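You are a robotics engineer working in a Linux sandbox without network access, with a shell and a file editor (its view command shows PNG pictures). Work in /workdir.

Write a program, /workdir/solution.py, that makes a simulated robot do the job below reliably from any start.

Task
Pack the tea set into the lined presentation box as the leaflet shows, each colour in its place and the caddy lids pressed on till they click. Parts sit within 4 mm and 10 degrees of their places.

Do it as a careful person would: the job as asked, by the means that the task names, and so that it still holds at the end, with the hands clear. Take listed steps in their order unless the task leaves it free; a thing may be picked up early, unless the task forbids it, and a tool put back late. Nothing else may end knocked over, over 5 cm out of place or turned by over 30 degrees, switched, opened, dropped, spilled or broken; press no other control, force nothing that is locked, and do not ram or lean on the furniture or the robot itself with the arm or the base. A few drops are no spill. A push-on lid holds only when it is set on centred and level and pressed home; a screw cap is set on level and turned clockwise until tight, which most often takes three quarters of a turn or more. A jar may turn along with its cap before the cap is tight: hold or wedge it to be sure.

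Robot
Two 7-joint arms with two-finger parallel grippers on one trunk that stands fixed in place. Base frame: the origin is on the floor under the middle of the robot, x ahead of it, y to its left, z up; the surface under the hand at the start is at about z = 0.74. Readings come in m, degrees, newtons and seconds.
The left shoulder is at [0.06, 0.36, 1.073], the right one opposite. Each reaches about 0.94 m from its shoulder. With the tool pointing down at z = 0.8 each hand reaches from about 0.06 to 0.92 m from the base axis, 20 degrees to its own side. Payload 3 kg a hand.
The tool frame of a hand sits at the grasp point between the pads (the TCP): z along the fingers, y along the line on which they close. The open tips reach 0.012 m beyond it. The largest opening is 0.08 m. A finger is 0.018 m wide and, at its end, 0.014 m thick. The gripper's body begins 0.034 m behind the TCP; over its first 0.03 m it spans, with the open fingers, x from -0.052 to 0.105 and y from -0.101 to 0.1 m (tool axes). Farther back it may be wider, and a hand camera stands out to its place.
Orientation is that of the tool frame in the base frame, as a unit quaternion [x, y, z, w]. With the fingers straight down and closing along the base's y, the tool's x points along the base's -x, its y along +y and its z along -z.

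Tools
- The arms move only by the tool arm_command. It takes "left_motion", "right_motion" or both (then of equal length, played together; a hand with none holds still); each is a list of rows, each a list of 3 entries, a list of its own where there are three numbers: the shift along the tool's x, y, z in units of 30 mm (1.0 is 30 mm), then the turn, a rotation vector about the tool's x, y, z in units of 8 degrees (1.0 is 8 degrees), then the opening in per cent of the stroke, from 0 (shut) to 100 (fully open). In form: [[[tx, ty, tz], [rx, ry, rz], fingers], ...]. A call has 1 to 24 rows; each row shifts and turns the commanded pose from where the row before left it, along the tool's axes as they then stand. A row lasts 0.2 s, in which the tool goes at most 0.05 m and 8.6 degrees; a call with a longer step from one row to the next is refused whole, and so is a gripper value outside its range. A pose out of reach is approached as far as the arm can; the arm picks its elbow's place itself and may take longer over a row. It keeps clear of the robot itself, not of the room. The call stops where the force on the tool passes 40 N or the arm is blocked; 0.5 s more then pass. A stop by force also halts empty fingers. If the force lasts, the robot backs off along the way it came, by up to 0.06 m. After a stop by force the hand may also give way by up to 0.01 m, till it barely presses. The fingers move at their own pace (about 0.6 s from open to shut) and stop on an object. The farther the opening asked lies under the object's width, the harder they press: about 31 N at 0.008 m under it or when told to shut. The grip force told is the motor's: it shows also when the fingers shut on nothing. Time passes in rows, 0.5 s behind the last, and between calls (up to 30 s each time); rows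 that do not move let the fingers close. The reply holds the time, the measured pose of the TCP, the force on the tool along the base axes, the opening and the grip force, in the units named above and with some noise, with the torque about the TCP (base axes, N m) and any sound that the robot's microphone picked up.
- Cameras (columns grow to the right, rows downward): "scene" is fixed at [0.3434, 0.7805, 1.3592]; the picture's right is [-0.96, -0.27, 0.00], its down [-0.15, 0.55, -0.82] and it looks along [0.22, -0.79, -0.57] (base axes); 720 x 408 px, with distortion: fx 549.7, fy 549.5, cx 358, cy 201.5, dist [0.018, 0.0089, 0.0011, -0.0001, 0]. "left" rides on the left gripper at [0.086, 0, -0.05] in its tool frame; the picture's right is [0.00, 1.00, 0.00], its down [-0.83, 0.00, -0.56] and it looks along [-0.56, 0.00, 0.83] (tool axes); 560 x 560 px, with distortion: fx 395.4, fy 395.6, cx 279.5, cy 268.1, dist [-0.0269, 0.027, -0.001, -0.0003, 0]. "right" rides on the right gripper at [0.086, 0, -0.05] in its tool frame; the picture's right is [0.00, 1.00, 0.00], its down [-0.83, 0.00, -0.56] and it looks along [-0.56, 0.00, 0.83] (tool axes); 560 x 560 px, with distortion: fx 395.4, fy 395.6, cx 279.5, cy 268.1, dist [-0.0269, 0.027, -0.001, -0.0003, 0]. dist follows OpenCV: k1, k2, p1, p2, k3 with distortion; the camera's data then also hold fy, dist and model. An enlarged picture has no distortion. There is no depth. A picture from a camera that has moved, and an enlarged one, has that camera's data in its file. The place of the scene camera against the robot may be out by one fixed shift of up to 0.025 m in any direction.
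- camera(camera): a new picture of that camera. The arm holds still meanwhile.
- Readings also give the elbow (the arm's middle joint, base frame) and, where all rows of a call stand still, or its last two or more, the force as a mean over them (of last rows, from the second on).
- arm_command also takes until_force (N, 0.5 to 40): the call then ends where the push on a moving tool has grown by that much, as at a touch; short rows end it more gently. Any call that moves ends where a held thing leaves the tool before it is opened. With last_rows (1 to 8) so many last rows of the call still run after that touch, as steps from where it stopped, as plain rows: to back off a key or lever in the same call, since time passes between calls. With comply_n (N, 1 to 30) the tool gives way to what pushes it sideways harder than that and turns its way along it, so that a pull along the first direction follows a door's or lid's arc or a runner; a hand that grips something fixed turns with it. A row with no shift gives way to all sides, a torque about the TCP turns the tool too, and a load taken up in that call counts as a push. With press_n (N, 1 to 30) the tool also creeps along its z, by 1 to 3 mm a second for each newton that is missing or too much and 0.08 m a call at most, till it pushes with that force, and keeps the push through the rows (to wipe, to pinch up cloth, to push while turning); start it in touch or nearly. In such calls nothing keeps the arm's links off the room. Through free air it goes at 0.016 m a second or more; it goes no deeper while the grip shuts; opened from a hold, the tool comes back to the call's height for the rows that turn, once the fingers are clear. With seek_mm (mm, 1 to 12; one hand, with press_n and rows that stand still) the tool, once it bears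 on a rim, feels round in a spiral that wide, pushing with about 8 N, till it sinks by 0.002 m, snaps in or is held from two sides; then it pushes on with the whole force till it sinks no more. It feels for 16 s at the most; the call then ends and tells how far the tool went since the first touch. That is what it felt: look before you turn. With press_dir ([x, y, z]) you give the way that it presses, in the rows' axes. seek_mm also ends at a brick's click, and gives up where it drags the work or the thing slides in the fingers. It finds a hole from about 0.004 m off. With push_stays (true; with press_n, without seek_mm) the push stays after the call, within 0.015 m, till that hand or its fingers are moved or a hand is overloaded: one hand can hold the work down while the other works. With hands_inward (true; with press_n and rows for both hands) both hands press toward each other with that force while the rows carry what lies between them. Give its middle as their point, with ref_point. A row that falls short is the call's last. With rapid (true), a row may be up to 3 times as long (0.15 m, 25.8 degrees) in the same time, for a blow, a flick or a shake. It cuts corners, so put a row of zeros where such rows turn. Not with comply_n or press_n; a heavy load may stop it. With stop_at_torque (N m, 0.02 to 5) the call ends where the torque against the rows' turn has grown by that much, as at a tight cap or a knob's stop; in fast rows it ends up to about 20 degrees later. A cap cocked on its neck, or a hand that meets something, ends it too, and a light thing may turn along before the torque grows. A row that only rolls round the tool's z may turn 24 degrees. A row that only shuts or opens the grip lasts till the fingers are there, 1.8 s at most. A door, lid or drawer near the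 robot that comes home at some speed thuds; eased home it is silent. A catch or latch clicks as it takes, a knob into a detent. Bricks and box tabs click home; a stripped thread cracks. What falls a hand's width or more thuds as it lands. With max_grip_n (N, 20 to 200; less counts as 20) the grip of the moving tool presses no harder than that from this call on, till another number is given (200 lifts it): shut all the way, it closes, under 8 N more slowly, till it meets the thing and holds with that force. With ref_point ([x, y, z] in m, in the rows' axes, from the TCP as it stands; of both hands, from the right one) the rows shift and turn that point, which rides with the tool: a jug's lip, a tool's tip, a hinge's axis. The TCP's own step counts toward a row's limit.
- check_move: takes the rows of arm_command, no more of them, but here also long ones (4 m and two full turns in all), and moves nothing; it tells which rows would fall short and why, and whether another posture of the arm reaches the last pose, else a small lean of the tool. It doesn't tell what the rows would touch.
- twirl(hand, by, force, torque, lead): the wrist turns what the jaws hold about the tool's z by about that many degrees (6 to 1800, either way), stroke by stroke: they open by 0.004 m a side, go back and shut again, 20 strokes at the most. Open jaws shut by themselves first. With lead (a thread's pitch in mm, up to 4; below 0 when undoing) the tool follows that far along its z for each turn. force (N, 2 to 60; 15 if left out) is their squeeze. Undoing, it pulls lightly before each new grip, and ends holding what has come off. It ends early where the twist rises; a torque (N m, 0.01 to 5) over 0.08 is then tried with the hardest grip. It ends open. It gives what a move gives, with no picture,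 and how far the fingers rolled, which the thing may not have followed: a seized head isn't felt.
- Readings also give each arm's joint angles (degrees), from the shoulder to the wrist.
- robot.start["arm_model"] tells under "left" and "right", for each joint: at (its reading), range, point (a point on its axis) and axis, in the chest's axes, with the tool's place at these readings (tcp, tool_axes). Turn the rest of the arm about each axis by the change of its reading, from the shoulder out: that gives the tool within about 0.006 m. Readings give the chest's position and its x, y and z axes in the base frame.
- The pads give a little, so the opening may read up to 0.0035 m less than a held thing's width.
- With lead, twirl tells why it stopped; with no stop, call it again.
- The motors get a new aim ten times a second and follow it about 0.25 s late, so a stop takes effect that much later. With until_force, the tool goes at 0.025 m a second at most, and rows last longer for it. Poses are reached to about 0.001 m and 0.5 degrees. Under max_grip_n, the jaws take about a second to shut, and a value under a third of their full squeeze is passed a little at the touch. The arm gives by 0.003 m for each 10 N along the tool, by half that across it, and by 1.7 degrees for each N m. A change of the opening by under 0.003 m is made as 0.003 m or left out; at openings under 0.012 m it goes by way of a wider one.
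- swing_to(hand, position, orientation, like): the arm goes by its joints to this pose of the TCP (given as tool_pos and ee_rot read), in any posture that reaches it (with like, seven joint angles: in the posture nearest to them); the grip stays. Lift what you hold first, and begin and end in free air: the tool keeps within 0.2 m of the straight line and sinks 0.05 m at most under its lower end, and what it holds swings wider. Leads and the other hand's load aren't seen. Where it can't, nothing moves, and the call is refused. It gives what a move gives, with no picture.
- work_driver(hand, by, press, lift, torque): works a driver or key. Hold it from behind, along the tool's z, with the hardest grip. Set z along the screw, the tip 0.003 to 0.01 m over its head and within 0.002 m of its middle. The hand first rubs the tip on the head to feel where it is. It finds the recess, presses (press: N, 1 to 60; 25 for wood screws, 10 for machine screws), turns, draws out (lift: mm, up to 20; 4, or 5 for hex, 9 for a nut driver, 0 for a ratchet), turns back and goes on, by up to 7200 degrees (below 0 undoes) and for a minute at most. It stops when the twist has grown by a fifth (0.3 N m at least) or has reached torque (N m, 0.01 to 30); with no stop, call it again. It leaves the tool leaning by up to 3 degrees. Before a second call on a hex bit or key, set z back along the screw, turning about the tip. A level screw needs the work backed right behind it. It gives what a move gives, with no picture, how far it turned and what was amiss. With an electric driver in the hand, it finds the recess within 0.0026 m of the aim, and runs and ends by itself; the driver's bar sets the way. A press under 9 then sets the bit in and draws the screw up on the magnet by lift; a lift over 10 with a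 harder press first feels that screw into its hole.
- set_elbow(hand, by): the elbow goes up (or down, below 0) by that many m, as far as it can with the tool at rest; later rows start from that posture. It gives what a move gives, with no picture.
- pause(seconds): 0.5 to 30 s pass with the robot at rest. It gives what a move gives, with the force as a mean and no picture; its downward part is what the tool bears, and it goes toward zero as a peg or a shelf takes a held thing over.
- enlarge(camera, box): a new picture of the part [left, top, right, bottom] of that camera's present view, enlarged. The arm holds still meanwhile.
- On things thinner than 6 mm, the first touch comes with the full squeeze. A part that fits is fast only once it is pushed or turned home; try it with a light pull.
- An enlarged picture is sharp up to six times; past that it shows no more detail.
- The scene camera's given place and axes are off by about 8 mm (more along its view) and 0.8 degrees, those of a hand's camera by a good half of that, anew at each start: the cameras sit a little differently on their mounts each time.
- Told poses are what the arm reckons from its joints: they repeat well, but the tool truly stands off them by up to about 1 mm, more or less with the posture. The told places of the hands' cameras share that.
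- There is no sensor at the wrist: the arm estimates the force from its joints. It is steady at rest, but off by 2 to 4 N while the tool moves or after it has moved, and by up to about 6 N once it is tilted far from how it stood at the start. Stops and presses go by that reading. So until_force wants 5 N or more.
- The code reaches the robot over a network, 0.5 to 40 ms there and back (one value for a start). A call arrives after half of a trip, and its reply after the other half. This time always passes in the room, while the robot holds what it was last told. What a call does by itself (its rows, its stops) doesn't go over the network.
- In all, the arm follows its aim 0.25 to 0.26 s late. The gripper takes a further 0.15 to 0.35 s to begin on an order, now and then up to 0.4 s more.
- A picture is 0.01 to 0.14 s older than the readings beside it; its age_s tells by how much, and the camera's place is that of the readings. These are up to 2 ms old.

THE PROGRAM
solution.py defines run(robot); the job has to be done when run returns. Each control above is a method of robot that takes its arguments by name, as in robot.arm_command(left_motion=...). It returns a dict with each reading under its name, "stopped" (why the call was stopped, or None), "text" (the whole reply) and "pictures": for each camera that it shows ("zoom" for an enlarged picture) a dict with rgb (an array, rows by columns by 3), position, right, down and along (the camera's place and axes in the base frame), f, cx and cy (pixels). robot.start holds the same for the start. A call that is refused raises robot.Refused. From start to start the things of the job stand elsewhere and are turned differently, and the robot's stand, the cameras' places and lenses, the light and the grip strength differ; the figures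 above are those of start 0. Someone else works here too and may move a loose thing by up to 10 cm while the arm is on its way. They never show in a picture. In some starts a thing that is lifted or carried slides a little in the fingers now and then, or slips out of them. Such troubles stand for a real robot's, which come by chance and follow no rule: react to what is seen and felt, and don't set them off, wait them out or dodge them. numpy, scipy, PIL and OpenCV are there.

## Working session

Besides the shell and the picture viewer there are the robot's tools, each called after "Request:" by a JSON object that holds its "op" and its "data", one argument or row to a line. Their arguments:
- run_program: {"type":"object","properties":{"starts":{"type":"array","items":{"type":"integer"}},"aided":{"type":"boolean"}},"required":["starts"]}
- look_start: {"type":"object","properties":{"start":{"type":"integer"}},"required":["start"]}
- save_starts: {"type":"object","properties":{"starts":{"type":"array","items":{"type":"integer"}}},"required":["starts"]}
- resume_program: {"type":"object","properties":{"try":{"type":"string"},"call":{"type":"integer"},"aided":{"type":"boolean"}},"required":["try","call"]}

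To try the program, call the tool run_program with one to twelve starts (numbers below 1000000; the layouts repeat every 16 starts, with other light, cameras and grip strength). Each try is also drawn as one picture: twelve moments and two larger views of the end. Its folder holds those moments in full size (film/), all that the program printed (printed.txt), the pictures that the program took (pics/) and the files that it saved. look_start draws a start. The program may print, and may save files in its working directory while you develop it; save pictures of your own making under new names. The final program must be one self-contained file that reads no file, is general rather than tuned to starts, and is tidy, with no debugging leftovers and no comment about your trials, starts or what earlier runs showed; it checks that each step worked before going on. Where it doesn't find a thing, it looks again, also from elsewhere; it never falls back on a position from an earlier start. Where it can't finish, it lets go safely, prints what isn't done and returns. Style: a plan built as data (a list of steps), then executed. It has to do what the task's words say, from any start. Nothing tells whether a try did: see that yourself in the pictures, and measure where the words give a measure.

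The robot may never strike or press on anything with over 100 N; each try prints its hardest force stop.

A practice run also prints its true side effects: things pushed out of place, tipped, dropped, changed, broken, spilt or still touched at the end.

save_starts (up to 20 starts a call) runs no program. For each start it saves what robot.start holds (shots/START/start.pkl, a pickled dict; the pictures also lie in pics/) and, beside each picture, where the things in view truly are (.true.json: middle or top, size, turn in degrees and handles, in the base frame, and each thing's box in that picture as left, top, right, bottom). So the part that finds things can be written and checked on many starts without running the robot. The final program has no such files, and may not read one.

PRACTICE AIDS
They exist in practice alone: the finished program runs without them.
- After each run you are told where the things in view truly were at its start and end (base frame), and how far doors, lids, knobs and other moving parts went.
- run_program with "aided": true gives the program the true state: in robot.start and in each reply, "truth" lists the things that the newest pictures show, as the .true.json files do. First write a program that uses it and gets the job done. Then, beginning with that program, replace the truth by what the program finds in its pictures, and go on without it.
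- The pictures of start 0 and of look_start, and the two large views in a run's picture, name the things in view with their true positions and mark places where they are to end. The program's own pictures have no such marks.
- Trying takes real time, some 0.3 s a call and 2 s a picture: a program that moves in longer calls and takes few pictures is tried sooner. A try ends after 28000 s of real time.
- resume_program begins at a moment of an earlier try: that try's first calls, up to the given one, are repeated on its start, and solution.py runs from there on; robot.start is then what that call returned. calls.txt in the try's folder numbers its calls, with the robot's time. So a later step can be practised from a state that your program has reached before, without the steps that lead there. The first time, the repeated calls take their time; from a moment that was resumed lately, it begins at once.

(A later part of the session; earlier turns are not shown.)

```bash
cd /workdir; cat src/30_scene*
```

```text
# ---------------------------------------------------------------------------
# The scene: where everything is
# ---------------------------------------------------------------------------

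TABLE_HEIGHT = 0.74
WORK_AREA = (0.28, -0.56), (1.02, 0.50)
SIDE_TABLE = (0.2, -0.11, -0.28)
RACK_FLOOR = 5 * MM
RISE = [0, 0, 2 * MM, 0, 0, 0]


class Trouble(Exception):
    """Something did not go as expected; the job looks again and goes on from what it finds."""


class Thing:
    def __init__(self, name, sort, colour=None):
        self.name, self.kind, self.shape, self.colour = name, sort, sort.shape, colour
        self.pose = None        # where it was last seen
        self.lost = True        # it is not there any more, or has not been seen yet
        self.held = False
        self.base = None        # the thing in or on which it sits, once it is packed
        self.clicked = False

    @property
    def place(self):
        return self.pose[:3, 3]

    def skin(self):
        return apply(self.pose, self.shape.skin)


def colour_error(found, expected):
    """About 1 where a colour is too far off to be the expected one."""
    error = np.linalg.norm((found - expected) / [0.6, 0.2 + 0.25 * abs(expected[1]), 0.17])
    return error if np.isfinite(error) else 9.0


def best_turn(sort, pose, views, lead=0.0):
    """The pose turned about its own axis so that the part's marks show best, if that is better by the lead."""
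    if not sort.marks or not views:
        return pose
    turns = np.arange(0, 360, 3 if isinstance(sort.shape, Round) else 180)
    poses, answer = pose @ level(0, 0, 0, turns), np.zeros(len(turns))
    shares = np.array([1 / np.linalg.norm(view.origin - pose[:3, 3]) for view in views])
    for (points, weights), (view, share) in itertools.product(sort.marks, zip(views, shares / shares.sum())):
        pixels = view.project(points @ poses[:, :3, :3].transpose(0, 2, 1) + pose[:3, 3])
        values, shown = (view.sample(pixels) / view.eye.wood @ weights).mean(1), view.shows(pixels).all(1)
        if shown.any():
            answer += share * shown * (values - np.median(values[shown]))
    if len(turns) > 2:
        answer = gaussian_filter1d(answer, 1.5, mode="wrap") - gaussian_filter1d(answer, 10, mode="wrap")
    return poses[answer.argmax()] if answer.max() > answer[0] + lead else pose


class Scene:
    def __init__(self):
        self.table = TABLE_HEIGHT
        self.parts = {name: Thing(name, *look) for name, look in PARTS.items()}
        self.box, self.leaflet, self.rack = Thing("box", BOX), Thing("leaflet", LEAFLET), Thing("rack", RACK)
        self.clutter = np.zeros((0, 3))     # the rough outline of whatever else stands about
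        self.taken = np.zeros((0, 2))       # places that are not bare table

    def __getitem__(self, name):
        return self.box if name == "box" else self.parts[name]

    def known(self, but=None):
        things = [self.box, self.leaflet, self.rack, *self.parts.values()]
        return [thing for thing in things if not (thing.lost or thing.held or thing is but)]

    def obstacles(self, but=None):
        return np.vstack([thing.skin() for thing in self.known(but)])

    def over_box(self, points, margin=0.0):
        return (np.abs(apply(inverse(self.box.pose), points)[..., :2]) < BOX.shape.half + margin).all(-1)

    def seat(self, step, poses=None):
        """Where a step's part belongs, with its base where it is or at one of the given poses."""
        x, y, z, turn = step.seat
        base = self[step.base].pose if poses is None else poses[self[step.base]]
        return level(*apply(base, np.array([x, y, z]) * MM), yaw_of(self.box.pose) + turn)

    def move(self, thing, pose):
        """Note a thing's new pose; what sits in it goes along."""
        for rider in self.parts.values():
            if rider.base is thing:
                self.move(rider, pose @ inverse(thing.pose) @ rider.pose)
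        thing.pose, thing.lost = pose, False

    # -- measuring a thing whose place is roughly known

    def vessel(self, thing, pose):
        """The part on which a thing at this pose sits, if there is one."""
        return next((other for other in self.known(but=thing) if other.colour and overlap(other, pose[:3, 3])
                     and other.place[2] < pose[2, 3] - other.shape.height / 2), None)

    def floor(self, thing, pose):
        """The height below which the outline of a thing at this pose is hidden by what it sits in."""
        if vessel := self.vessel(thing, pose):
            return vessel.place[2] + vessel.shape.height - 2 * MM
        if thing is not self.box and self.over_box(pose[:3, 3]):
            return self.table + Case.LINING + MM
        racked = thing.kind is COASTER and pose[2, 3] > self.table + RACK_FLOOR / 2
        return self.table + RACK.shape.height if racked else 0.0

    def clear_view(self, view, thing, pose):
        """The view without what stands in front of a thing at this pose."""
        view, vessel = view.copy(), self.vessel(thing, pose)
        distance = np.linalg.norm((pose[:3, 3] - view.origin)[:2])
        for other in self.known(but=thing):
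            if other is self.box:
                hides = not self.over_box(pose[:3, 3]) and self.over_box(np.linspace(pose[:3, 3], view.origin)).any()
            elif other in (self.leaflet, self.rack, vessel):
                hides = False
            else:
                hides = (thing is self.box or overlap(other, pose[:3, 3])
                         or np.linalg.norm((other.place - view.origin)[:2]) < distance)
            if hides:
                skin = other.skin()
                view.blank(skin[skin[:, 2] >= self.floor(other, other.pose) - 2 * MM])
        return view

    def measure(self, thing, views, freedom, pose=None):
        """Fit a thing near a pose, or turned round there if its marks say so. Another part's colour scores nothing."""
        pose = thing.pose if pose is None else pose
        views = [self.clear_view(view, thing, pose) for view in views if view.covers(pose, thing.shape.span)]
        match = fit(thing.shape, pose, views, freedom, floor=self.floor(thing, pose))
        lead, margin = (0.1, -0.04) if thing.kind is PITCHER or thing.kind is POT_LID else (0, 0.02)
        turned = best_turn(thing.kind, match.pose, views, lead)
        if abs(wrap(yaw_of(turned) - yaw_of(match.pose))) > 5:
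            other = fit(thing.shape, turned, views, freedom, floor=self.floor(thing, pose))
            match = other if other.score > match.score + margin else match
        if thing.colour and match.seen:
            found = tint(views, apply(match.pose, thing.kind.paint))
            errors = [colour_error(found, other.colour) for other in self.parts.values() if other.kind is thing.kind]
            if colour_error(found, thing.colour) > 1.3 and min(errors) < 0.6:
                return match._replace(score=0.0)
        return match

    def remeasure(self, thing, views):
        """Measure a standing part again. Tells whether it was there."""
        match = self.measure(thing, views, standing(thing.kind, 4 * MM))
        thing.lost = match.score < 0.5 or match.seen < 0.25
        if not thing.lost:
            self.move(thing, match.pose)
        return not thing.lost

    def measure_box(self, views):
        """Measure the box again, ever farther from where it was. Tells whether it may still be there."""
        pose = raised(self.box.pose, self.table - self.box.place[2])
        for shift in np.array([2, 6, 14]) * MM:
            match = self.measure(self.box, views, on_table(shift, 250 * shift) + [RISE], pose)
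            if match.score > 0.8:
                break
        if match.score > 0.8 and match.seen > 0.08:
            self.move(self.box, match.pose)
        return match.score > 0.8 or match.seen < 0.08

    def measure_held(self, thing, view, hold):
        """A held part's pose in the tool's frame, or None. It may have slid down between the pads, and swung."""
        pose, pivot, across = view.tool @ hold, view.tool[:3, 3], view.tool[:3, 1]
        ahead = unit(np.cross(across, UP))
        slips = np.array([np.r_[MM * ahead, 0, 0, 0], np.r_[MM * np.cross(across, ahead), 0, 0, 0],
                          np.r_[0, 0, 0, np.radians(across)]])
        spin = [np.r_[0, 0, 0, pose[:3, 2]] * (0.06 if isinstance(thing.shape, Round) else 0.02)]
        freedom = [*2.2 * slips, np.r_[1.2 * MM * across, 0, 0, 0]] + (spin if thing.kind.turns else [])

        def best_of(starts):
            matches = [fit(thing.shape, twisted(pose, np.dot(start, slips), pivot), [view], freedom, pivot)
                       for start in itertools.product(*starts)]
            return max(matches, key=lambda match: match.score)

        best = best_of([[0], [0], [0]])
        for doubt, margin, starts in ((0.93, 0.06, [[0], range(3, 19, 3), [0]]),
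                                      (0.72, 0.12, [(-4, 0, 4), range(0, 17, 4), range(-20, 21, 5)])):
            if best.score < doubt and (slid := best_of(starts)).score > best.score + margin:
                best = slid
        return inverse(view.tool) @ best.pose if best.score > 0.55 else None

    def sits_right(self, step, views):
        """Whether the views show a packed part at its seat; None if they leave that open."""
        part, seat = self[step.part], self.seat(step)
        start, freedom = level(*seat[:3, 3], yaw_of(part.pose)), standing(part.kind, 3 * MM)
        if part.kind is COASTER:    # the slot holds its foot, but lets it lean
            freedom = on_table(MM, 1) + [np.r_[0, 0, 0, np.radians(6) * start[:3, 1]]]
        match = self.measure(part, views, freedom, start)
        for height in np.array([3, 7, 11]) * MM if match.score < 0.9 else ():
            higher = self.measure(part, views, freedom + [RISE], raised(start, height))
            if higher.score > match.score + 0.1 and higher.pose[2, 3] > seat[2, 3]:
                match = higher
        if match.seen < 0.2:
            return None
        if match.score < 0.45:
            return False
        self.move(part, match.pose)
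        off = inverse(seat) @ match.pose
        middle = apply(off, part.shape.height / 2 * UP)
        turn = min((abs(wrap(yaw_of(off) - turn)) for turn in part.kind.turns or ()), default=0)
        play = (3.2 if step.base == "box" else 5) * MM      # a vessel has some play of its own
        if np.linalg.norm(middle[:2]) > play or off[2, 3] > 3 * MM or turn > (16 if part.kind is POT_LID else 8):
            return False
        return match.score > 0.62 or None

    def review(self, views, area):
        """Measure again what the views show, and search the area for what is not where it was."""
        if not self.measure_box(views):
            self.move(self.box, self.find_box(views).pose)
        loose = [thing for thing in self.parts.values() if thing.base is None and not thing.held]
        for thing in loose:
            if thing.pose is not None and self.measure(thing, views, standing(thing.kind, MM)).seen > 0.7:
                self.remeasure(thing, views)
        for in_box in (False, True):
            self.search([thing for thing in loose if thing.lost], views, area, in_box)

    # -- searching

    def find_box(self, views):
        chart = Chart(*WORK_AREA, 4 * MM)
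        field = edge_field(views, chart, self.table + Case.LINING)
        poses = propose(BOX.shape, field, chart, self.table, 3, np.arange(0, 360, 4))
        matches = [fit(BOX.shape, pose, views, on_table(8 * MM, 2)) for pose in poses]
        best = max(matches, key=lambda match: match.score * min(match.seen, 1), default=None)
        if not best or best.score < 0.2:
            raise Trouble("the box was not found")
        return best

    def find_leaflet(self, views):
        chart = Chart(*WORK_AREA, 4 * MM)
        poses = propose(LEAFLET.shape, edge_field(views, chart, self.table + 5 * MM), chart, self.table, 12,
                        np.arange(-40, 41, 2))
        freedom = [[8 * MM, 0, 0, 0, 0, 0], [0, 60 * MM, 0, 0, 0, 0], [0, 0, 0, 0, 0, 0.025]]
        matches = [fit(LEAFLET.shape, pose, views, freedom) for pose in poses]
        best = max(matches, key=lambda match: match.score * min(match.seen, 1), default=None)
        if best and best.score > 0.55:
            self.move(self.leaflet, fit(LEAFLET.shape, best.pose, views, on_table(12 * MM, 0.5)).pose)

    def sightings(self, sort, views, chart, fields, foot):
        """Matches of one kind of part standing at this height, each with its colour."""
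        top = round(foot + sort.shape.plan[0][0, 2], 3)
        if top not in fields:
            fields[top] = edge_field(views, chart, top)
        yaws = np.arange(0, 180, 4) if isinstance(sort.shape, Angular) else [0]
        for pose in propose(sort.shape, fields[top], chart, foot, 28 if sort is CUP else 14, yaws):
            in_box = self.over_box(pose[:3, 3])
            if in_box != (foot > self.table + RACK_FLOOR + MM):
                continue
            pose = best_turn(sort, pose, views)
            match = fit(sort.shape, pose, views, standing(sort, 2.5 * MM), floor=in_box * (self.table + Case.LINING))
            if match.score > (0.68 if in_box else 0.5) and match.seen > 0.45:
                yield match, tint(views, apply(match.pose, sort.paint))

    def search(self, things, views, area, in_box=False):
        """Share the best sightings out among lost parts: one spot each, the nearer to where it was, the better."""
        chart, fields, offers = Chart(*area, 1.5 * MM), {}, []
        for sort in {id(thing.kind): thing.kind for thing in things}.values():
            feet = (Case.FLOOR, Case.LINING) if in_box else (0, RACK_FLOOR) if sort is COASTER else (0,)
            for foot in feet:
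                for match, colour in self.sightings(sort, views, chart, fields, self.table + foot):
                    offers += [(thing, match, colour) for thing in things if thing.kind is sort]
        spots, best = [], {}
        for thing, match, colour in offers:
            place = match.pose[:3, 3]
            if colour_error(colour, thing.colour) > 1 or any(
                    overlap(other, place) for other in self.known() if other.colour):
                continue
            away = np.linalg.norm((place - (self.box if thing.pose is None else thing).place)[:2])
            worth = 1 + match.score - 0.3 * colour_error(colour, thing.colour) - 2 * away * (thing.kind is CUP)
            spot = next((k for k, other in enumerate(spots) if np.linalg.norm(other - place[:2]) < 14 * MM), len(spots))
            if spot == len(spots):
                spots.append(place[:2])
            key = things.index(thing), spot
            if worth > best.get(key, (0,))[0]:
                best[key] = worth, match.pose
        table = np.zeros((len(things), len(spots)))
        for key, (worth, _) in best.items():
            table[key] = worth
        for key in zip(*linear_sum_assignment(-table)):
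            if key in best:
                self.move(things[key[0]], best[key][1])

    def find_rack(self):
        """The rack lies under the coasters; they are numbered along it."""
        coasters = [thing for thing in self.parts.values() if thing.kind is COASTER and not thing.lost]
        if coasters:
            poses = sorted((thing.pose for thing in coasters), key=lambda pose: pose[:3, 3] @ coasters[0].pose[:3, 0])
            for thing, pose in zip(coasters, poses):
                thing.pose = pose
            self.move(self.rack, level(*np.mean(poses, 0)[:2, 3], self.table, yaw_of(poses[0])))

    def take_stock(self, views):
        """Calibrate each camera on the box, then find the leaflet, the parts and whatever else stands about."""
        groups = [[view for view in views if view.eye is eye] for eye in dict.fromkeys(view.eye for view in views)]
        poses = []
        for group in groups:
            match = calibrate(group, BOX.shape, self.find_box(group).pose, 0.01)
            if match.score < 0.7:
                raise Trouble("the box was not found")
            poses.append(match.pose)
        if abs(np.mean(poses, 0)[2, 3] - self.table) > 3 * MM:
            self.table = np.mean(poses, 0)[2, 3]
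        for group, pose in zip(groups, poses):
            self.move(self.box, calibrate(group, BOX.shape, raised(pose, self.table - pose[2, 3]), 0).pose)
            self.learn_wood(group)
        self.find_leaflet(views)
        self.search(list(self.parts.values()), views, WORK_AREA)
        self.find_rack()
        self.carve(views)

    def learn_wood(self, views):
        """The table's colour in one camera's pictures."""
        grid = np.stack(np.meshgrid(np.arange(0.33, 0.85, 0.02), np.arange(-0.36, 0.38, 0.02), self.table), -1)
        grid = grid.reshape(-1, 3)[~self.over_box(grid.reshape(-1, 3), 0.03)]
        views[0].eye.wood = np.median(np.vstack([colours(view, grid) for view in views]), 0)

    def carve(self, views):
        """Outline whatever else stands about: the space through which no view sees a bare table top."""
        chart = Chart(np.array(WORK_AREA[0]) - 0.06, np.array(WORK_AREA[1]) + 0.04, 6 * MM)
        cells = chart.places(*np.indices(chart.shape))
        explained = cKDTree(self.obstacles()[:, :2]).query(cells, distance_upper_bound=0.02)[0] < 13 * MM
        heights, cross = self.table + np.arange(0, 0.2, 0.012), cv2.getStructuringElement(cv2.MORPH_CROSS, (3, 3))
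        bare = np.array([np.any([bare_tops(view, chart, height) for view in views], 0) for height in heights])
        solid = np.any([cv2.morphologyEx(np.uint8(~explained & ~wood), cv2.MORPH_OPEN, cross) for wood in bare[:2, 0]], 0)
        self.taken = cells[solid]
        solid &= ~verge(solid)
        footprint, layers = cv2.dilate(np.uint8(solid), cross) > 0, []
        for height, (wood, grey) in zip(heights, bare):
            borne = cv2.dilate(np.uint8(solid), cross, iterations=2) > 0
            solid = borne & footprint & ~wood & ~(grey & (cells[..., 1] > 0))
            wide = cv2.dilate(np.uint8(solid), cross)
            shell = cells[wide > cv2.erode(wide, cross)]
            layers.append(np.c_[shell, np.full(len(shell), height + 6 * MM)])
        self.clutter = np.vstack(layers)


def bare_tops(view, chart, height):
    """Where on a level plane a view sees through to the wooden table, and where to the grey one on its left."""
    flat, seen = view.flatten(chart, height)
    hue = np.log((flat + 8) / (view.eye.wood + 8)) @ OPPONENT
    glare = (flat[..., 0] > 235) & (flat[..., 2] < flat[..., 0] - 25) & (flat[..., 1] > 190)
    return (seen & (glare | (np.abs(hue) < [0.9, 0.07, 0.11]).all(2)),
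            seen & (np.abs(hue - SIDE_TABLE) < [0.25, 0.05, 0.07]).all(2))


def verge(solid):
    """The strip of a chart just beyond the table's near and left edges, where nothing stands."""
    rows, columns = np.indices(solid.shape)
    near, left = np.argmax(solid.mean(1) < 0.6), solid.shape[1] - np.argmax(solid.mean(0)[::-1] < 0.6)
    return (rows < near + 2) | ((columns >= left - 2) & (columns < left + 6))


def standing(sort, shift):
    """The freedom of a part that stands upright."""
    return on_table(shift, 15 if sort is TEAPOT else 5 if sort.turns else 0)


def overlap(thing, place):
    """Whether a sighting at this place is just the known thing."""
    return np.linalg.norm((thing.place - place)[:2]) < (12 if thing.kind is COASTER else 20) * MM
```

```bash
cd /workdir; cat src/40_reach* src/50_planner*
```

```text
# ---------------------------------------------------------------------------
# Reach and room: which poses a hand can take, and how it gets from one to another.
# A stance is a tool pose as (x, y, z, yaw, pitch, roll), with the yaw counted the way the wrist has to turn.
# ---------------------------------------------------------------------------

RELEASE_PLAYS = np.array([12, 6, 2.4]) * MM


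def pose_of(stances):
    return frame(attitude(stances[..., 3:]), stances[..., :3])


def between(start, end, stride, turn):
    """Evenly spaced stances after the start, up to the end, no further apart than the stride and the turn."""
    change = end - start
    count = int(max(np.linalg.norm(change[:3]) / stride, np.linalg.norm(change[3:]) / turn)) + 1
    return np.linspace(start, end, count + 1)[1:]


class Arm:
    """The reach of one arm with its elbow up."""
    UPPER, FORE, FLANGE, OFFSET = 0.3266, 0.3928, 0.207, 0.088

    def __init__(self, shoulder):
        self.shoulder, self.side = np.array(shoulder), np.sign(shoulder[1])

    def forearm(self, wrist):
        span = np.linalg.norm(wrist, axis=-1)
        bend = np.arccos(np.clip((span ** 2 + self.FORE ** 2 - self.UPPER ** 2) / (2 * span * self.FORE), -1, 1))
        slope = (np.arcsin(wrist[..., 2] / span) - bend - np.radians(12.1))[..., None]
        return np.cos(slope) * unit(wrist * [1, 1, 0]) + np.sin(slope) * UP

    def posture(self, tools):
        """The wrist's place as seen from the shoulder, and how far it swings, bends and twists from mid-range."""
        ahead = tools[..., :3, 2]
        flange = tools[..., :3, 3] - self.FLANGE * ahead - self.shoulder
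        across = unit(np.cross(ahead, flange * [1, 1, 0]))
        out = np.cross(across, ahead)
        forearm = self.forearm(flange - self.OFFSET * out)
        bend = np.arctan2(dot(forearm, out), dot(forearm, ahead))
        swing = np.arctan2(dot(forearm, across), np.maximum(dot(forearm, out), 0.25))
        twist = np.degrees(np.arctan2(dot(tools[..., :3, 0], across), -dot(tools[..., :3, 0], out)))
        wrist = flange - self.OFFSET * (np.cos(swing)[..., None] * out + np.sin(swing)[..., None] * across)
        return wrist, self.side * np.degrees(swing), np.degrees(bend), wrap(self.side * twist + 45)

    def strain(self, tools):
        """The price of holding these poses; infinite where the arm can't."""
        wrist, swing, bend, twist = self.posture(tools)
        return (np.interp(np.linalg.norm(wrist, axis=-1), [0.2, 0.69, 0.71, 0.7178], [0, 0, 0.6, 2], np.inf, np.inf)
                + np.interp(np.abs(swing), [15, 45], [0, 2], right=np.inf)
                + np.interp(bend, [-15, 0, 12], [6, 3, 0], left=np.inf)
                + np.interp(np.abs(twist), [159, 161], [0, 0.5], right=np.inf)
                + np.interp(np.abs(twist + swing), [140, 159, 164, 205], [0, 1, 4, 6], right=np.inf)
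                + np.interp(self.side * tools[..., 1, 3], [-0.28, -0.1], [1, 0], left=np.inf))

    def stance(self, tools):
        angles = angles_of(tools[..., :3, :3])
        out = tools[..., :3, 3] - self.shoulder
        middle = np.degrees(np.arctan2(out[..., 1], out[..., 0])) - 45 * self.side
        angles[..., 0] = middle + wrap(angles[..., 0] - middle)
        return np.concatenate([tools[..., :3, 3], angles], -1)

    def drawn_in(self, stance, radius):
        """The stance moved toward the shoulder till it is within this radius of it."""
        out = (stance[:3] - self.shoulder)[:2]
        return np.r_[self.shoulder[:2] + out * min(1, radius / np.linalg.norm(out)), stance[2:]]


class Room:
    """What a hand has to keep off: the table, things at given poses, and the clutter, whose outline is only rough."""

    def __init__(self, scene, poses):
        points = np.vstack([np.zeros(3)] + [apply(pose, thing.shape.skin) for thing, pose in poses.items()]) - MM * UP
        self.table, self.points, self.clutter = scene.table, np.asfortranarray(points), np.asfortranarray(scene.clutter)
        self.tall = cKDTree(self.points[self.points[:, 2] > self.table + 0.035])

    def gap(self, tools, boxes, limit):
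        boxes, rise = np.asarray(boxes), tools[:, 2, :3]
        lowest = (rise @ boxes.sum(1).T - np.abs(rise) @ (boxes[:, 1] - boxes[:, 0]).T).min(1) / 2 + tools[:, 2, 3]
        return np.minimum(gaps(self.points, tools, boxes, limit), lowest - self.table + MM)

    def body_gap(self, arm, tools, limit):
        wrist = arm.shoulder + arm.posture(tools)[0]
        return np.minimum(self.gap(tools, HAND_BOXES, limit), self.tall.query(wrist, distance_upper_bound=0.1)[0] - 0.075)

    def rate(self, arm, tools, grasps, letting_go=False):
        """The price of gripping or letting go at each tool pose, and the opening that leaves the most room there."""
        plays, ease = (RELEASE_PLAYS, 1.2 * MM) if letting_go else (grasps.plays, 0)
        price, opening = arm.strain(tools), np.zeros(len(tools))
        live = np.isfinite(price)
        if live.any():
            price[live] += crowding(self.body_gap(arm, tools[live], 7 * MM))
            live = np.isfinite(price)
        if live.any():
            fingers = [finger_boxes(grasps.width + play) for play in plays]
            room = np.array([self.gap(tools[live], boxes, min(play / 2 + MM, 7 * MM))
                             for boxes, play in zip(fingers, plays)])
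            clutter = gaps(self.clutter, tools[live], [*HAND_BOXES, *fingers[0]], 10 * MM)
            price[live] += crowding(room.max(0) + ease) + np.interp(clutter / MM, [-15, 0, 10], [15, 3, 0])
            opening[live] = grasps.width + plays[room.argmax(0)]
        return price, opening

    def route(self, arm, start, goal, boxes, loaded):
        """Stances from one tool pose to another: up, across as low as is safe, and down. The boxes ride along."""
        start, goal = arm.stance(start), arm.stance(goal)
        best, best_price = None, np.inf
        lowest = self.table + 0.06 - (np.vstack([corners(box) for box in boxes]) @ attitude(start[3:])[2]).min()
        for height, (detour, radius), upright in itertools.product(
                (0, 0.02, 0.04, 0.07, 0.11, 0.16, 0.23), enumerate((1.0, 0.76, 0.68, 0.6)), (False, True)):
            price = 8 * height + 0.3 * detour + 0.2 * upright
            if price >= best_price or (upright and loaded):
                continue
            first, last = (np.r_[end[:2], max(end[2], lowest + height), end[3:]] for end in (start, goal))
            across = [first, arm.drawn_in(first, radius), arm.drawn_in(last, radius), last]
            if upright:
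                across[1:3] = [stance * [1, 1, 1, 1, 0, 0] for stance in across[1:3]]
            stances = np.vstack([between(a, b, 0.02, 7) for a, b in zip(across, across[1:])])
            tools = pose_of(stances)
            price += np.minimum(arm.strain(tools).max() / 3, 20) + 20 * (np.abs(arm.stance(tools) - stances).max() > 90)
            if price < best_price:
                gap = min(self.body_gap(arm, tools, 0.02).min(), self.gap(tools, boxes, 0.02).min())
                clutter = gaps(self.clutter, tools, [*HAND_BOXES, *boxes], 0.02).min()
                price += np.interp(gap / MM, [-10, 2, 8, 20], [60, 8, 3, 0]) + np.interp(clutter / MM, [0, 20], [4, 0])
            if price < best_price:
                best, best_price = [start, *across, goal], price
        if best_price > 18:
            raise Trouble("there is no clear way for the hand")
        return best


# ---------------------------------------------------------------------------
# Choosing the next move
# ---------------------------------------------------------------------------

# A pick is a way to take a part up; if it isn't direct, the part is set down on the table to be taken anew.
Pick = namedtuple("Pick", "price step hand grasps tool hold opening direct", defaults=(False,))
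# A put is a way to set the held part down at a pose; it is let go `drop` above that.
Put = namedtuple("Put", "price pose opening drop")

REGRIP_PRICE, RAKE_PRICE = 3.0, 20.0
ANY_TURN = np.arange(0, 360, 10)


def cheapest(options):
    return min((option for option in options if option and np.isfinite(option.price)),
               key=lambda option: option.price, default=None)


def raking(tools):
    """The shift by which a hand that is laid far over draws a thing toward itself."""
    return frame(np.eye(3), -0.06 * unit(tools[..., :3, 2] * [1, 1, 0]))


class Planner:
    def __init__(self, scene, hands):
        self.scene, self.hands = scene, hands
        self.failed = []        # tool poses at which a part could not be taken

    def room(self, part=None, packed=(), without=()):
        """The room round a part as it is now, or as it will be once some steps are done."""
        poses = {thing: thing.pose for thing in self.scene.known(but=part) if thing not in without}
        for step in packed:
            if self.scene[step.part] is not part:
                poses[self.scene[step.part]] = self.scene.seat(step, poses)
        return Room(self.scene, poses)

    def seats(self, step, turns):
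        """The poses at which a step's part may be let go, and how far above its seat they are."""
        drops = np.repeat(sorted({0, step.slack * MM}), len(turns))
        return self.scene.seat(step) @ level(0, 0, 0, np.resize(turns, len(drops))), drops

    def rate_picks(self, part, hand, grasps, room):
        tools = part.pose @ grasps.tools
        price, opening = room.rate(hand.arm, tools, grasps)
        live = np.isfinite(price)
        if grasps.rough and live.any():
            swept = np.minimum(gaps(room.points, (tools @ grasps.holds)[live], [bounds(part.shape.skin)], MM),
                               gaps(room.points, tools[live], finger_boxes(grasps.width + grasps.plays[-1] / 2), MM))
            price[live] += np.interp(swept / MM, [-6, 0], [8, 0], left=np.inf)
        for tool in self.failed:
            price += 4 * alike(tools, tool, 0.02, 25)
        return price + grasps.prices + hand.effort(tools), opening

    def rate_seat(self, step, hand, grasps, room):
        """The price of packing the part with each of these grasps."""
        turns = self.scene[step.part].kind.turns
        poses, drops = self.seats(step, turns or (0,))
        prices = np.min([room.rate(hand.arm, raised(pose, drop) @ grasps.tools, grasps, True)[0] + 0.7 * (drop > 0)
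                         for pose, drop in zip(poses, drops)], 0)
        return prices if turns else np.full(len(prices), prices.min())

    def search(self, step, room, onward, limit=np.inf):
        """The cheapest pick below a limit, where onward(hand, grasps, prices) adds the price of what follows."""
        part, best = self.scene[step.part], None
        for grasps, hand in itertools.product(part.kind.grasps, self.hands):
            if grasps.prices.min() >= limit:
                break
            price, opening = self.rate_picks(part, hand, grasps, room)
            if price.min() < limit:
                price = price + onward(hand, grasps, price)
            k = price.argmin()
            if price[k] < limit:
                limit = price[k]
                best = Pick(limit, step, hand, grasps, part.pose @ grasps.tools[k], grasps.holds[k], opening[k])
        return best

    def any_pick(self, step, room):
        return self.search(step, room, lambda *_: 0)

    def direct(self, step):
        room = self.room(self.scene[step.part])
        pick = self.search(step, room, lambda hand, grasps, _:
                           np.inf if grasps.rough else self.rate_seat(step, hand, grasps, room))
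        return pick and pick._replace(direct=True)

    def ideal(self, step):
        """The hand and grasp that will pack a step's part best; the tool is given in the part's frame."""
        part = self.scene[step.part]
        room, best = self.room(part, [other for other in PLAN if other.stage < step.stage]), None
        for grasps, hand in itertools.product(part.kind.grasps, self.hands):
            if not grasps.rough and not (best and grasps.prices.min() >= best.price):
                price = grasps.prices + self.rate_seat(step, hand, grasps, room)
                k = price.argmin()
                best = cheapest([best, Pick(price[k], step, hand, grasps, grasps.tools[k], grasps.holds[k], None)])
        return best

    def relay(self, step, limit=np.inf):
        """The best way to bring a part to where it is easier to take."""
        part, ideal = self.scene[step.part], self.ideal(step)
        extra = REGRIP_PRICE + (ideal.price if ideal else 0)

        def onward(hand, grasps, prices):
            put = self.rest(step, hand, grasps, grasps.holds[prices.argmin()], ideal)
            return np.where(np.arange(len(prices)) == prices.argmin(), put.price if put else np.inf, np.inf)

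        pick = self.search(step, self.room(part), onward, limit - extra)
        return pick and pick._replace(price=pick.price + extra)

    def seat(self, step, hand, grasps, hold):
        """The best way to pack the part that the hand holds; `hold` is the part's pose in the tool's frame."""
        part = self.scene[step.part]
        poses, drops = self.seats(step, part.kind.turns or ANY_TURN)
        if part.kind.turns is None:
            poses = poses @ level(0, 0, 0, wrap(yaw_of(hand.tool @ hold) - yaw_of(poses[0])))
        tools = raised(poses, drops) @ inverse(hold)
        price, opening = self.room(part).rate(hand.arm, tools, grasps, True)
        return cheapest(map(Put, price + 0.7 * (drops > 0) + hand.effort(tools, stay=2.5), poses, opening, drops))

    def push(self, step):
        """The best way to press a lid that sits on its caddy."""
        lid, options = self.scene[step.part], []
        room = self.room(lid)
        for pushes, hand in itertools.product(LID_PUSHES, self.hands):
            price = self.rate_picks(lid, hand, pushes, room)[0]
            options.append(Pick(price.min(), step, hand, pushes, lid.pose @ pushes.tools[price.argmin()], None, 0))
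        return cheapest(options)

    def rake(self, step):
        """The best way to draw the scoop nearer, with the tips of the shut fingers in its channel."""
        scoop, options = self.scene[step.part], []
        room = self.room(scoop)
        for rakes, hand in itertools.product(SCOOP_RAKES, self.hands) if scoop.kind is SCOOP else ():
            tools = scoop.pose @ rakes.tools
            price = RAKE_PRICE + self.rate_picks(scoop, hand, rakes, room)[0]
            price += room.rate(hand.arm, raking(tools) @ tools, rakes)[0]
            for k in np.flatnonzero(np.isfinite(price)):
                if gaps(room.points, (raking(tools[k]) @ scoop.pose)[None], [bounds(scoop.shape.skin)], 0.02) > 0.01:
                    options.append(Pick(price[k], step, hand, rakes, tools[k], None, 0))
        return cheapest(options)

    def free_spots(self, part, room, hands):
        """Open places on the table, well apart, each with its price."""
        chart = Chart((0.36, -0.36), (0.82, 0.36), 0.015)
        spots = chart.places(*np.indices(chart.shape)).reshape(-1, 2)
        free = cKDTree(np.vstack([room.points[:, :2], self.scene.taken])).query(spots)[0] - part.shape.span
        price = np.interp(free, [0.015, 0.04, 0.08], [3, 0.8, 0], left=np.inf)
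        price += np.linalg.norm(spots - part.place[:2], axis=1)
        for hand in hands:
            price += np.interp(np.linalg.norm(spots - hand.arm.shoulder[:2], axis=1), [0.35, 0.48, 0.72, 0.8],
                               [1, 0, 0, 1], right=np.inf)
        while np.isfinite(price.min()):
            spot = spots[price.argmin()]
            yield spot, price.min()
            price[np.linalg.norm(spots - spot, axis=1) < 0.07] = np.inf

    def rest(self, step, hand, grasps, hold, ideal):
        """The best way to stand the held part on the table, for its ideal grasp to take it. A coaster would topple."""
        part, best = self.scene[step.part], None
        if part.kind is COASTER:
            return None
        room = self.room(part)
        spots = self.free_spots(part, room, [hand, ideal.hand] if ideal else [hand])
        for spot, spot_price in itertools.islice(spots, 10):
            if best and spot_price >= best.price - 0.3:
                break
            poses = level(*spot, self.scene.table, ANY_TURN)
            price, opening = room.rate(hand.arm, poses @ inverse(hold), grasps, True)
            if ideal:
                onward = room.rate(ideal.hand.arm, poses @ ideal.tool, ideal.grasps)[0]
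                price += onward if part.kind.turns else onward.min()
            price += spot_price + np.abs(wrap(ANY_TURN - yaw_of(part.pose))) / 600
            best = cheapest([best, *map(Put, price, poses, opening, itertools.repeat(0))])
        return best

    def early(self, stage):
        """A pick that fetches a later part now, because the packed box would be in the way of the hand by then."""
        for step in PLAN:
            part = self.scene[step.part]
            if step.stage > stage and part.base is None and not part.lost:
                then = self.any_pick(step, self.room(part, [other for other in PLAN if other.stage <= step.stage]))
                if not then or then.price > 7:
                    now = self.any_pick(step, self.room(part))
                    pick = now and (not then or now.price < then.price - 2) and self.relay(step)
                    if pick:
                        return pick
        return None

    def unblock(self, step):
        """A pick that takes away a loose part which is in the way of the hand."""
        part = self.scene[step.part]
        loose = {self.scene[other.part]: other for other in PLAN if other is not step
                 and not self.scene[other.part].lost and self.scene[other.part].base is None}
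        pick = self.any_pick(step, self.room(part, without=loose))
        for thing, other in loose.items() if pick else ():
            if gaps(thing.skin(), pick.tool[None], [*HAND_BOXES, *finger_boxes(pick.opening)], 7 * MM) < 4 * MM:
                away = self.relay(other)
                if away:
                    return away
        return None

    def choose(self, steps):
        """The pick that gets on best with these steps: the first that is easy, or else the least hard."""
        options = []
        for step in steps:
            pick = self.direct(step)
            if not pick or pick.price > REGRIP_PRICE + 1:
                pick = self.relay(step, pick.price if pick else np.inf) or pick
            if pick and pick.price < 7:
                return pick
            options += [pick, self.rake(step)]
        return cheapest(options) or next(filter(None, map(self.unblock, steps)), None)
```

```bash
cd /workdir; cat src/60_hand* src/70_job*
```

```text
# ---------------------------------------------------------------------------
# A hand: its moves, its grip and its camera
# ---------------------------------------------------------------------------

FULL_OPENING = WIDEST * MM
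CAMERA_PLACE, CAMERA_SQUINT = np.array([86, 0, -50]) * MM, 34.2
TOUCH_N = 7

# grasps: the family of grasps that holds the part;  hold: the part's pose in the tool's frame
Load = namedtuple("Load", "step part grasps hold")


class Hand:
    def __init__(self, robot, name):
        self.robot, self.name, self.eye, self.load = robot, name, Eye(), None
        self.arm = Arm(np.add(robot.start["chest position"], robot.start["arm_model"][name]["point"][0]))
        self.home = pose_of(np.array([0.38, 0.47 * self.arm.side, 1.08, 0, 0, 0]))
        self.opening, self.heard = FULL_OPENING, ""
        self.read(robot.start)

    def read(self, reply):
        self.tool = frame(Rotation.from_quat(reply[self.name + "_ee_rot"]).as_matrix(), reply[self.name + "_tool_pos"])
        self.width, self.elbow = reply[self.name + "_grip_width"], np.array(reply[self.name + "_elbow"])
        self.heard += reply.get("heard") or ""

    def near(self, tool, distance, angle):
        return alike(self.tool, tool, distance, angle)

    def effort(self, tools, stay=0.4):
        """A small price for going to each pose, so that of equal choices the nearest one wins."""
        change = self.arm.stance(tools) - self.arm.stance(self.tool)
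        way, turn = np.linalg.norm(change[..., :2], axis=-1), np.linalg.norm(change[..., 3:], axis=-1)
        return way + turn / 500 + stay * ((way > 0.01) | (turn > 4))

    def holding(self):
        grasps = self.load.grasps
        return max(MM, grasps.width - 5 * MM) < self.width < grasps.width + (12 if grasps.rough else 4) * MM

    def clicked(self):
        return "snap" in self.heard or "click" in self.heard

    def boxes(self):
        """The fingers and their load, in the tool's frame."""
        if not self.load:
            return finger_boxes(max(self.width, self.opening))
        return np.vstack([finger_boxes(self.width), [bounds(apply(self.load.hold, self.load.part.shape.skin))]])

    def raise_elbow(self):
        """Bring the elbow back up if it has swung out to one side."""
        wrist, elbow = self.arm.posture(self.tool)[0], self.elbow - self.arm.shoulder
        side = unit(np.cross(UP, wrist))
        if abs(elbow @ side) > 0.5 * elbow @ np.cross(unit(wrist), side):
            with contextlib.suppress(self.robot.Refused):
                self.read(self.robot.set_elbow(hand=self.name, by=0.3))

    def play(self, poses, **options):
        """Go through these poses, a row each. Tells whether the arm was stopped on the way."""
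        steps = inverse(np.vstack([[self.tool], poses[:-1]])) @ poses
        turns = np.degrees(Rotation.from_matrix(steps[:, :3, :3]).as_rotvec())
        fingers = float(min(100, 100 * self.opening / FULL_OPENING))
        rows = [[(step[:3, 3] / 0.03).tolist(), (turn / 8).tolist(), fingers] for step, turn in zip(steps, turns)]
        for first in range(0, len(rows), 24):
            try:
                reply = self.robot.arm_command(**{self.name + "_motion": rows[first:first + 24]}, **options)
            except self.robot.Refused as refusal:
                raise Trouble(f"a move was refused: {refusal}") from refusal
            self.read(reply)
            if self.load and not self.holding():
                raise Trouble(f"the {self.load.part.name} slipped out of the fingers")
            if reply["stopped"]:
                return True
        return False

    def follow(self, stances, stride=0.045):
        """Go through free air by way of these stances, with a short rest at each, and make sure of the arrival."""
        goal = pose_of(stances[-1])
        for _ in range(3):
            way = [self.arm.stance(self.tool)]
            for stance in stances:
                if np.abs((stance - way[-1]) / [MM, MM, MM, 1, 1, 1]).max() > 1:
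                    way += [*between(way[-1], stance, stride, 7.2), stance]
            if self.play(pose_of(np.array(way[1:] + way[-1:]))):
                raise Trouble("the hand met something on its way")
            if self.near(goal, 3 * MM, 1.5):
                return
            if not self.near(goal, 0.05, 20):
                break
            stances = stances[-1:]
        raise Trouble("the hand did not get to where it was sent")

    def lift(self, height, stride=0.012):
        self.follow([self.arm.stance(raised(self.tool, height))], stride)

    def slide(self, poses, stride, force=TOUCH_N):
        """Go gently through these poses till something is felt. Tells whether something was."""
        stances = self.arm.stance(np.array([self.tool, *poses]))
        way = np.vstack([between(a, b, stride, 2) for a, b in zip(stances, stances[1:])])
        return self.play(pose_of(way), until_force=force)

    def lower(self, tool, stride, force=TOUCH_N):
        """Get right above a pose and go down to it. Tells whether something was felt on the way."""
        return self.slide([raised(tool, max(0, self.tool[2, 3] - tool[2, 3] - MM)), tool], stride, force)

    def drag(self, tool):
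        """Go to a pose nearby while bearing down lightly."""
        start = self.arm.stance(self.tool)
        way = np.vstack([3 * [start], between(start, self.arm.stance(tool), 3.2 * MM, 2)])
        self.play(pose_of(way), press_n=5, press_dir=(-self.tool[2, :3]).tolist())

    def grip(self, opening):
        self.opening = opening
        self.play(self.tool[None])

    def look(self):
        """A picture, taken once the arm has come to rest."""
        picture = self.robot.camera(camera=self.name)["pictures"][self.name]
        return View(picture, self.eye, self.tool, self.width)

    def viewpoint(self, target, distance, yaw, elevation):
        """The tool pose from which the camera looks down at a target; the yaw counts toward the arm's own side."""
        rotation = attitude([yaw * self.arm.side, 90 - elevation - CAMERA_SQUINT, 0])
        along = turn_matrix([0, -CAMERA_SQUINT, 0])[:, 2]
        return frame(rotation, target - rotation @ (CAMERA_PLACE + distance * along))


# ---------------------------------------------------------------------------
# The job
# ---------------------------------------------------------------------------

# Each hand's views of the table: (x, y toward its own side, distance, yaw, elevation)
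SURVEY = [(0.58, 0.48, 0.42, 0, 72), (0.45, 0.24, 0.42, 0, 80), (0.78, 0.27, 0.45, 0, 62),
          (0.76, 0.03, 0.46, -25, 60), (0.50, 0.00, 0.40, -70, 75), (0.80, 0.02, 0.40, -185, 88),
          (0.82, 0.32, 0.40, -170, 88), (0.74, 0.50, 0.40, -150, 88), (0.60, 0.50, 0.40, -75, 70)]
# Views of one place: (yaw, elevation)
GLANCES = [(0, 75), (-75, 75), (-165, 85), (0, 58), (40, 65), (-40, 62), (-120, 80), (-25, 48), (25, 48)]
# Shifts at which to try a part that catches on the rim of its seat, in mm: (ahead, aside) as the hand sees it
PECKS = [(0, 0), (2.4, 0), (-2.4, 0), (0, 1.8), (0, -1.8), (4.8, 0), (-4.8, 0), (2, 2), (-2, 2), (-2, -2), (2, -2)]

HOVER = 70 * MM         # a part is looked at from this far above its grasp
POISE = 28 * MM         # and, with its seat, from this far above where the two first touch
CLICK_N = 28
TRIES = 7


class Job:
    def __init__(self, robot):
        self.hands = [Hand(robot, "left"), Hand(robot, "right")]
        self.scene = Scene()
        self.planner = Planner(self.scene, self.hands)
        self.setbacks = dict.fromkeys(PLAN, 0)

    # -- getting about and looking

    def go(self, hand, tool):
        hand.raise_elbow()
        hand.follow(self.planner.room().route(hand.arm, hand.tool, tool, hand.boxes(), bool(hand.load)))

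    def park(self, hand):
        if not hand.near(hand.home, 0.02, 10):
            self.go(hand, hand.home)

    def travel(self, hand, tool):
        """Take one hand somewhere, with the other out of its way."""
        self.park(self.hands[1 - self.hands.index(hand)])
        self.go(hand, tool)

    def view_from(self, hand, tool):
        self.travel(hand, tool)
        view = hand.look()
        if hand.load:
            view.blank(apply(hand.tool, corners(hand.boxes()[-1], 4 * MM)))
        return view

    def survey(self, shift=0.0):
        views = []
        for hand in self.hands:
            hand.opening = FULL_OPENING
            views += [self.view_from(hand, hand.viewpoint([x + shift, y * hand.arm.side, self.scene.table], *angle))
                      for x, y, *angle in SURVEY]
        return views

    def glance(self, place, count, hand=None, distance=0.33):
        """A few views of one place, from different sides."""
        hand = hand or min(self.hands, key=lambda hand: np.linalg.norm(hand.arm.shoulder - place))
        hand.opening = hand.opening if hand.load else FULL_OPENING
        tools = np.array([hand.viewpoint(place, distance, *angle) for angle in GLANCES])
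        price = hand.arm.strain(tools) + 9 * (self.planner.room().body_gap(hand.arm, tools, 0.03) < 0.02)
        return [self.view_from(hand, tool) for tool in tools[price < 3][:count]]

    def take_stock(self):
        for shift in (0.0, -0.04, 0.02):
            try:
                return self.scene.take_stock(self.survey(shift))
            except Trouble as trouble:
                print(f"{trouble}; looking again")
        raise Trouble("the table could not be made out")

    def find(self, part):
        """Look for a part round where it last was, and failing that, all over the table."""
        if part.pose is not None:
            self.scene.review(self.glance(part.place, 3), (part.place[:2] - 0.17, part.place[:2] + 0.17))
        if part.lost:
            self.scene.review(self.survey(-0.02), WORK_AREA)
        if part.lost:
            raise Trouble(f"the {part.name} was not found")

    # -- taking a part up

    def approach(self, pick):
        """Look at the part from above its grasp and choose the grasp again, till the choice stands."""
        part = self.scene[pick.step.part]
        for _ in range(3):
            hand, hand.opening = pick.hand, pick.opening
            if not self.scene.remeasure(part, [self.view_from(hand, raised(pick.tool, HOVER))]):
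                raise Trouble(f"the {part.name} is not where it was")
            again = self.planner.direct(pick.step) if pick.direct else self.planner.relay(pick.step)
            if not again or again.price > pick.price + REGRIP_PRICE:
                break
            pick = again
            if pick.hand is hand and hand.near(raised(pick.tool, HOVER), 15 * MM, 12):
                return pick
        raise Trouble(f"the {part.name} needs another grasp")

    def take(self, pick):
        hand, part = pick.hand, self.scene[pick.step.part]
        if abs(pick.opening - hand.opening) > MM:
            hand.grip(pick.opening)
        felt = hand.lower(raised(pick.tool, 26 * MM), 5 * MM) or hand.lower(pick.tool, 3 * MM)
        if not felt or hand.tool[2, 3] < pick.tool[2, 3] + 2 * MM:
            hand.grip(0)
            hand.load = Load(pick.step, part, pick.grasps, pick.hold)
            if hand.holding():
                part.held = True
                return hand.lift(0.03)
            hand.load = None
            hand.grip(pick.opening)
        self.planner.failed.append(pick.tool)
        part.lost = True
        raise Trouble(f"the {part.name} could not be gripped")

    def rake(self, pick):
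        """Draw a part that lies too far out to be gripped nearer with the fingertips."""
        hand, part = pick.hand, self.scene[pick.step.part]
        hand.opening = 0
        there = self.scene.remeasure(part, [self.view_from(hand, raised(pick.tool, HOVER))])
        if not there or not (pick := self.planner.rake(pick.step)) or pick.hand is not hand:
            raise Trouble(f"the {part.name} is not where it was")
        self.travel(hand, raised(pick.tool, 0.03))
        hand.lower(raised(pick.tool, 10 * MM), 5 * MM)
        hand.lower(raised(pick.tool, -3 * MM), MM, 5)
        start = hand.tool
        hand.drag(raking(start) @ start)
        self.scene.move(part, frame(np.eye(3), (hand.tool - start)[:3, 3] * [1, 1, 0]) @ part.pose)
        hand.lift(HOVER)
        self.scene.remeasure(part, [hand.look()])

    # -- setting it down

    def let_go(self, hand, opening, pose):
        part, hand.load = hand.load.part, None
        part.held = False
        self.scene.move(part, pose)
        hand.grip(opening)
        hand.lift(HOVER)

    def sight_load(self, hand):
        """Measure how the hand holds its part. Gives the picture without the part, or None if it wasn't made out."""
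        view, part = hand.look(), hand.load.part
        hold = self.scene.measure_held(part, view, hand.load.hold)
        if hold is None:
            return None
        hand.load = hand.load._replace(hold=hold)
        view.blank(apply(hand.tool @ hold, part.shape.skin * 1.04))
        return view

    def set_aside(self, hand):
        """Stand the held part on a free spot of the table, or else back where it came from."""
        if not hand.load.grasps.rough:
            self.sight_load(hand)
        step, part, grasps, hold = hand.load
        for tries_left in (3, 2, 1, 0):
            put = tries_left and self.planner.rest(step, hand, grasps, hold, self.planner.ideal(step))
            put = put or Put(0, part.pose, grasps.width + grasps.plays[-1], 0)
            tool = put.pose @ inverse(hold)
            self.travel(hand, raised(tool, 0.05))
            if not hand.lower(raised(tool, 14 * MM), 5 * MM) or not tries_left:
                hand.lower(raised(tool, -5 * MM), 2.5 * MM)
                return self.let_go(hand, put.opening, put.pose)
            self.scene.taken = np.vstack([self.scene.taken, put.pose[:2, 3]])
            hand.lift(0.04)

    def sight_base(self, hand, view):
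        """Measure what the held part goes into. Tells whether the view showed it where it had been."""
        base = self.scene[hand.load.step.base]
        if base is self.scene.box:
            return self.scene.measure_box([view])
        match = self.scene.measure(base, [view], standing(base.kind, 3 * MM) + [RISE])
        if match.score > 0.5:
            self.scene.move(base, match.pose)
        return match.score > 0.5

    def seek_base(self, hand):
        """Look from farther off for the box, and for the vessel in it that is to take the held part."""
        views = self.glance(self.scene.box.place, 2, hand)
        self.scene.review(views, WORK_AREA)
        for step in PLAN:
            if step.part == hand.load.step.base:
                self.confirm(step, views)

    def insert(self, hand, put, again):
        """Lower the held part into its seat; after a miss, try round that as well. Tells whether it went in."""
        step, seat = hand.load.step, put.pose @ inverse(hand.load.hold)
        aside = unit(seat[:3, 1] * [1, 1, 0])
        deep = max(put.drop + 2.5 * MM, (0.6 if again or step.click else 0.3) * step.entry * MM)
        for peck in PECKS if again else PECKS[:1]:
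            tool = frame(np.eye(3), np.dot(peck, [np.cross(aside, UP), aside]) * MM) @ seat
            over = raised(tool, (step.entry + 6) * MM)
            if any(peck):
                hand.lift(over[2, 3] + 3 * MM - hand.tool[2, 3])
            if hand.lower(over, 5 * MM):
                break
            hand.lower(raised(tool, put.drop or -2.5 * MM), 2 * MM)
            if hand.tool[2, 3] - seat[2, 3] < deep:
                return True
        return False

    def pack(self, hand):
        step, part, grasps, _ = hand.load
        misses, sought = 0, False

        def poise():
            put = self.planner.seat(step, hand, grasps, hand.load.hold)
            return put, put and raised(put.pose, step.entry * MM + POISE) @ inverse(hand.load.hold)

        for _ in range(5):
            put, above = poise()
            if not put or misses == 3:
                break
            self.travel(hand, above)
            view = self.sight_load(hand)
            if not view:
                break
            if not self.sight_base(hand, view) and not sought:
                sought = True
                self.seek_base(hand)
            put, above = poise()
            if put and hand.near(above, 8 * MM, 5):
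                hand.heard = ""
                if self.insert(hand, put, again=misses > 0):
                    self.let_go(hand, put.opening, put.pose)
                    part.base, part.clicked = self.scene[step.base], hand.clicked()
                    self.confirm(step, [hand.look()])
                    return self.press(step) if step.click else None
                misses += 1
                hand.lift(above[2, 3] - hand.tool[2, 3])
        raise Trouble(f"the {part.name} did not go in")

    def confirm(self, step, views):
        """Make sure that a packed part sits at its seat, with more views if these leave a doubt."""
        part = self.scene[step.part]
        self.scene.measure_box(views)
        if self.scene.sits_right(step, views):
            return
        views = self.glance(part.place + part.shape.height / 2 * UP, 3, distance=0.19)
        self.scene.measure_box(views)
        if self.scene.sits_right(step, views) is False:
            part.base = None
            self.scene.remeasure(part, views)
            raise Trouble(f"the {part.name} does not sit right")

    def press(self, step):
        """Press a lid that sits on its caddy with the shut fingers, till it clicks."""
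        lid, push = self.scene[step.part], self.planner.push(step)
        if not push:
            raise Trouble(f"there is no way to press the {lid.name}")
        hand, hand.opening, hand.heard = push.hand, 0, ""
        self.travel(hand, raised(push.tool, 0.03))
        hand.lower(raised(push.tool, 4 * MM), 5 * MM)
        hand.slide([raised(push.tool, -CLICK_N * 0.65 * MM)], MM, CLICK_N)
        hand.lift(HOVER)
        lid.clicked = lid.clicked or hand.clicked()
        self.confirm(step, [hand.look()])
        if not lid.clicked:
            raise Trouble(f"the {lid.name} did not click")

    # -- working through the plan

    def free(self, hand):
        """Raise a hand clear of the things, and rid it of its load."""
        if hand.load and not hand.holding():
            part, pose, hand.load = hand.load.part, hand.tool @ hand.load.hold, None
            part.pose, part.lost, part.held = level(*pose[:2, 3], self.scene.table), True, False
        if hand.tool[2, 3] < self.scene.table + 0.1:
            hand.lift(self.scene.table + 0.12 - hand.tool[2, 3])
        if hand.load:
            self.set_aside(hand)

    def attempt(self, task, *arguments):
        """Do a task, and tell whether that went well. After a setback both hands are made free again."""
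        tasks = [lambda: task(*arguments)] + 3 * [lambda: [self.free(hand) for hand in self.hands]]
        for number, action in enumerate(tasks):
            try:
                action()
                return number == 0
            except Trouble as trouble:
                print(trouble)
        return False

    def done(self, step):
        part = self.scene[step.part]
        return part.base is not None and (part.clicked or not step.click)

    def due(self, stage):
        """The steps of a stage that are not done, can be done, and have not been given up."""
        return [step for step in PLAN if step.stage == stage and not self.done(step)
                and (step.base == "box" or self.scene[step.base].base) and self.setbacks[step] < TRIES]

    def carry_out(self, pick):
        if pick.hold is None:
            return self.rake(pick)
        pick = self.approach(pick)
        self.take(pick)
        if pick.direct:
            self.pack(pick.hand)
        else:
            self.set_aside(pick.hand)

    def try_pick(self, pick, step):
        went_well = self.attempt(self.carry_out, pick)
        self.setbacks[step] += 0.5 * (not pick.direct) if went_well else 1

    def work(self, stage):
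        """Pack the parts of one stage, after fetching those of later stages that it would shut in."""
        while (pick := self.planner.early(stage)) and self.setbacks[pick.step] < 2:
            self.try_pick(pick, pick.step)
        while steps := self.due(stage):
            if step := next((step for step in steps if self.scene[step.part].base), None):
                self.setbacks[step] += 2 * (not self.attempt(self.press, step))
            elif step := next((step for step in steps if self.scene[step.part].lost), None):
                self.setbacks[step] += 0.25 if self.attempt(self.find, self.scene[step.part]) else TRIES / 3
            elif pick := self.planner.choose(steps):
                self.try_pick(pick, pick.step if pick.step in steps else steps[0])
            else:
                print(f"there is no way to take the {steps[0].part}")
                self.setbacks[steps[0]] += TRIES / 2
                self.scene[steps[0].part].lost = True

    def inspect(self):
        """Look the box over; a part that does not sit right is due again."""
        views = self.glance(self.scene.box.place, 3)
        self.scene.review(views, WORK_AREA)
        covered = [part.base for part in self.scene.parts.values()]
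        for step in PLAN:
            if self.scene[step.part].base and self.scene[step.part] not in covered:
                self.attempt(self.confirm, step, views)

    def execute(self):
        stages = sorted({step.stage for step in PLAN})
        self.take_stock()
        for _ in range(4):
            for stage in stages:
                self.work(stage)
            self.inspect()
            if not any(map(self.due, stages)):
                break

    def withdraw(self):
        for hand in self.hands:
            hand.opening = FULL_OPENING
            self.park(hand)


def run(robot):
    job = Job(robot)
    job.attempt(job.execute)
    job.attempt(job.withdraw)
    left = [step.part for step in PLAN if not job.done(step)]
    print("Not done: " + ", ".join(left) if left else "The tea set is packed.")
```

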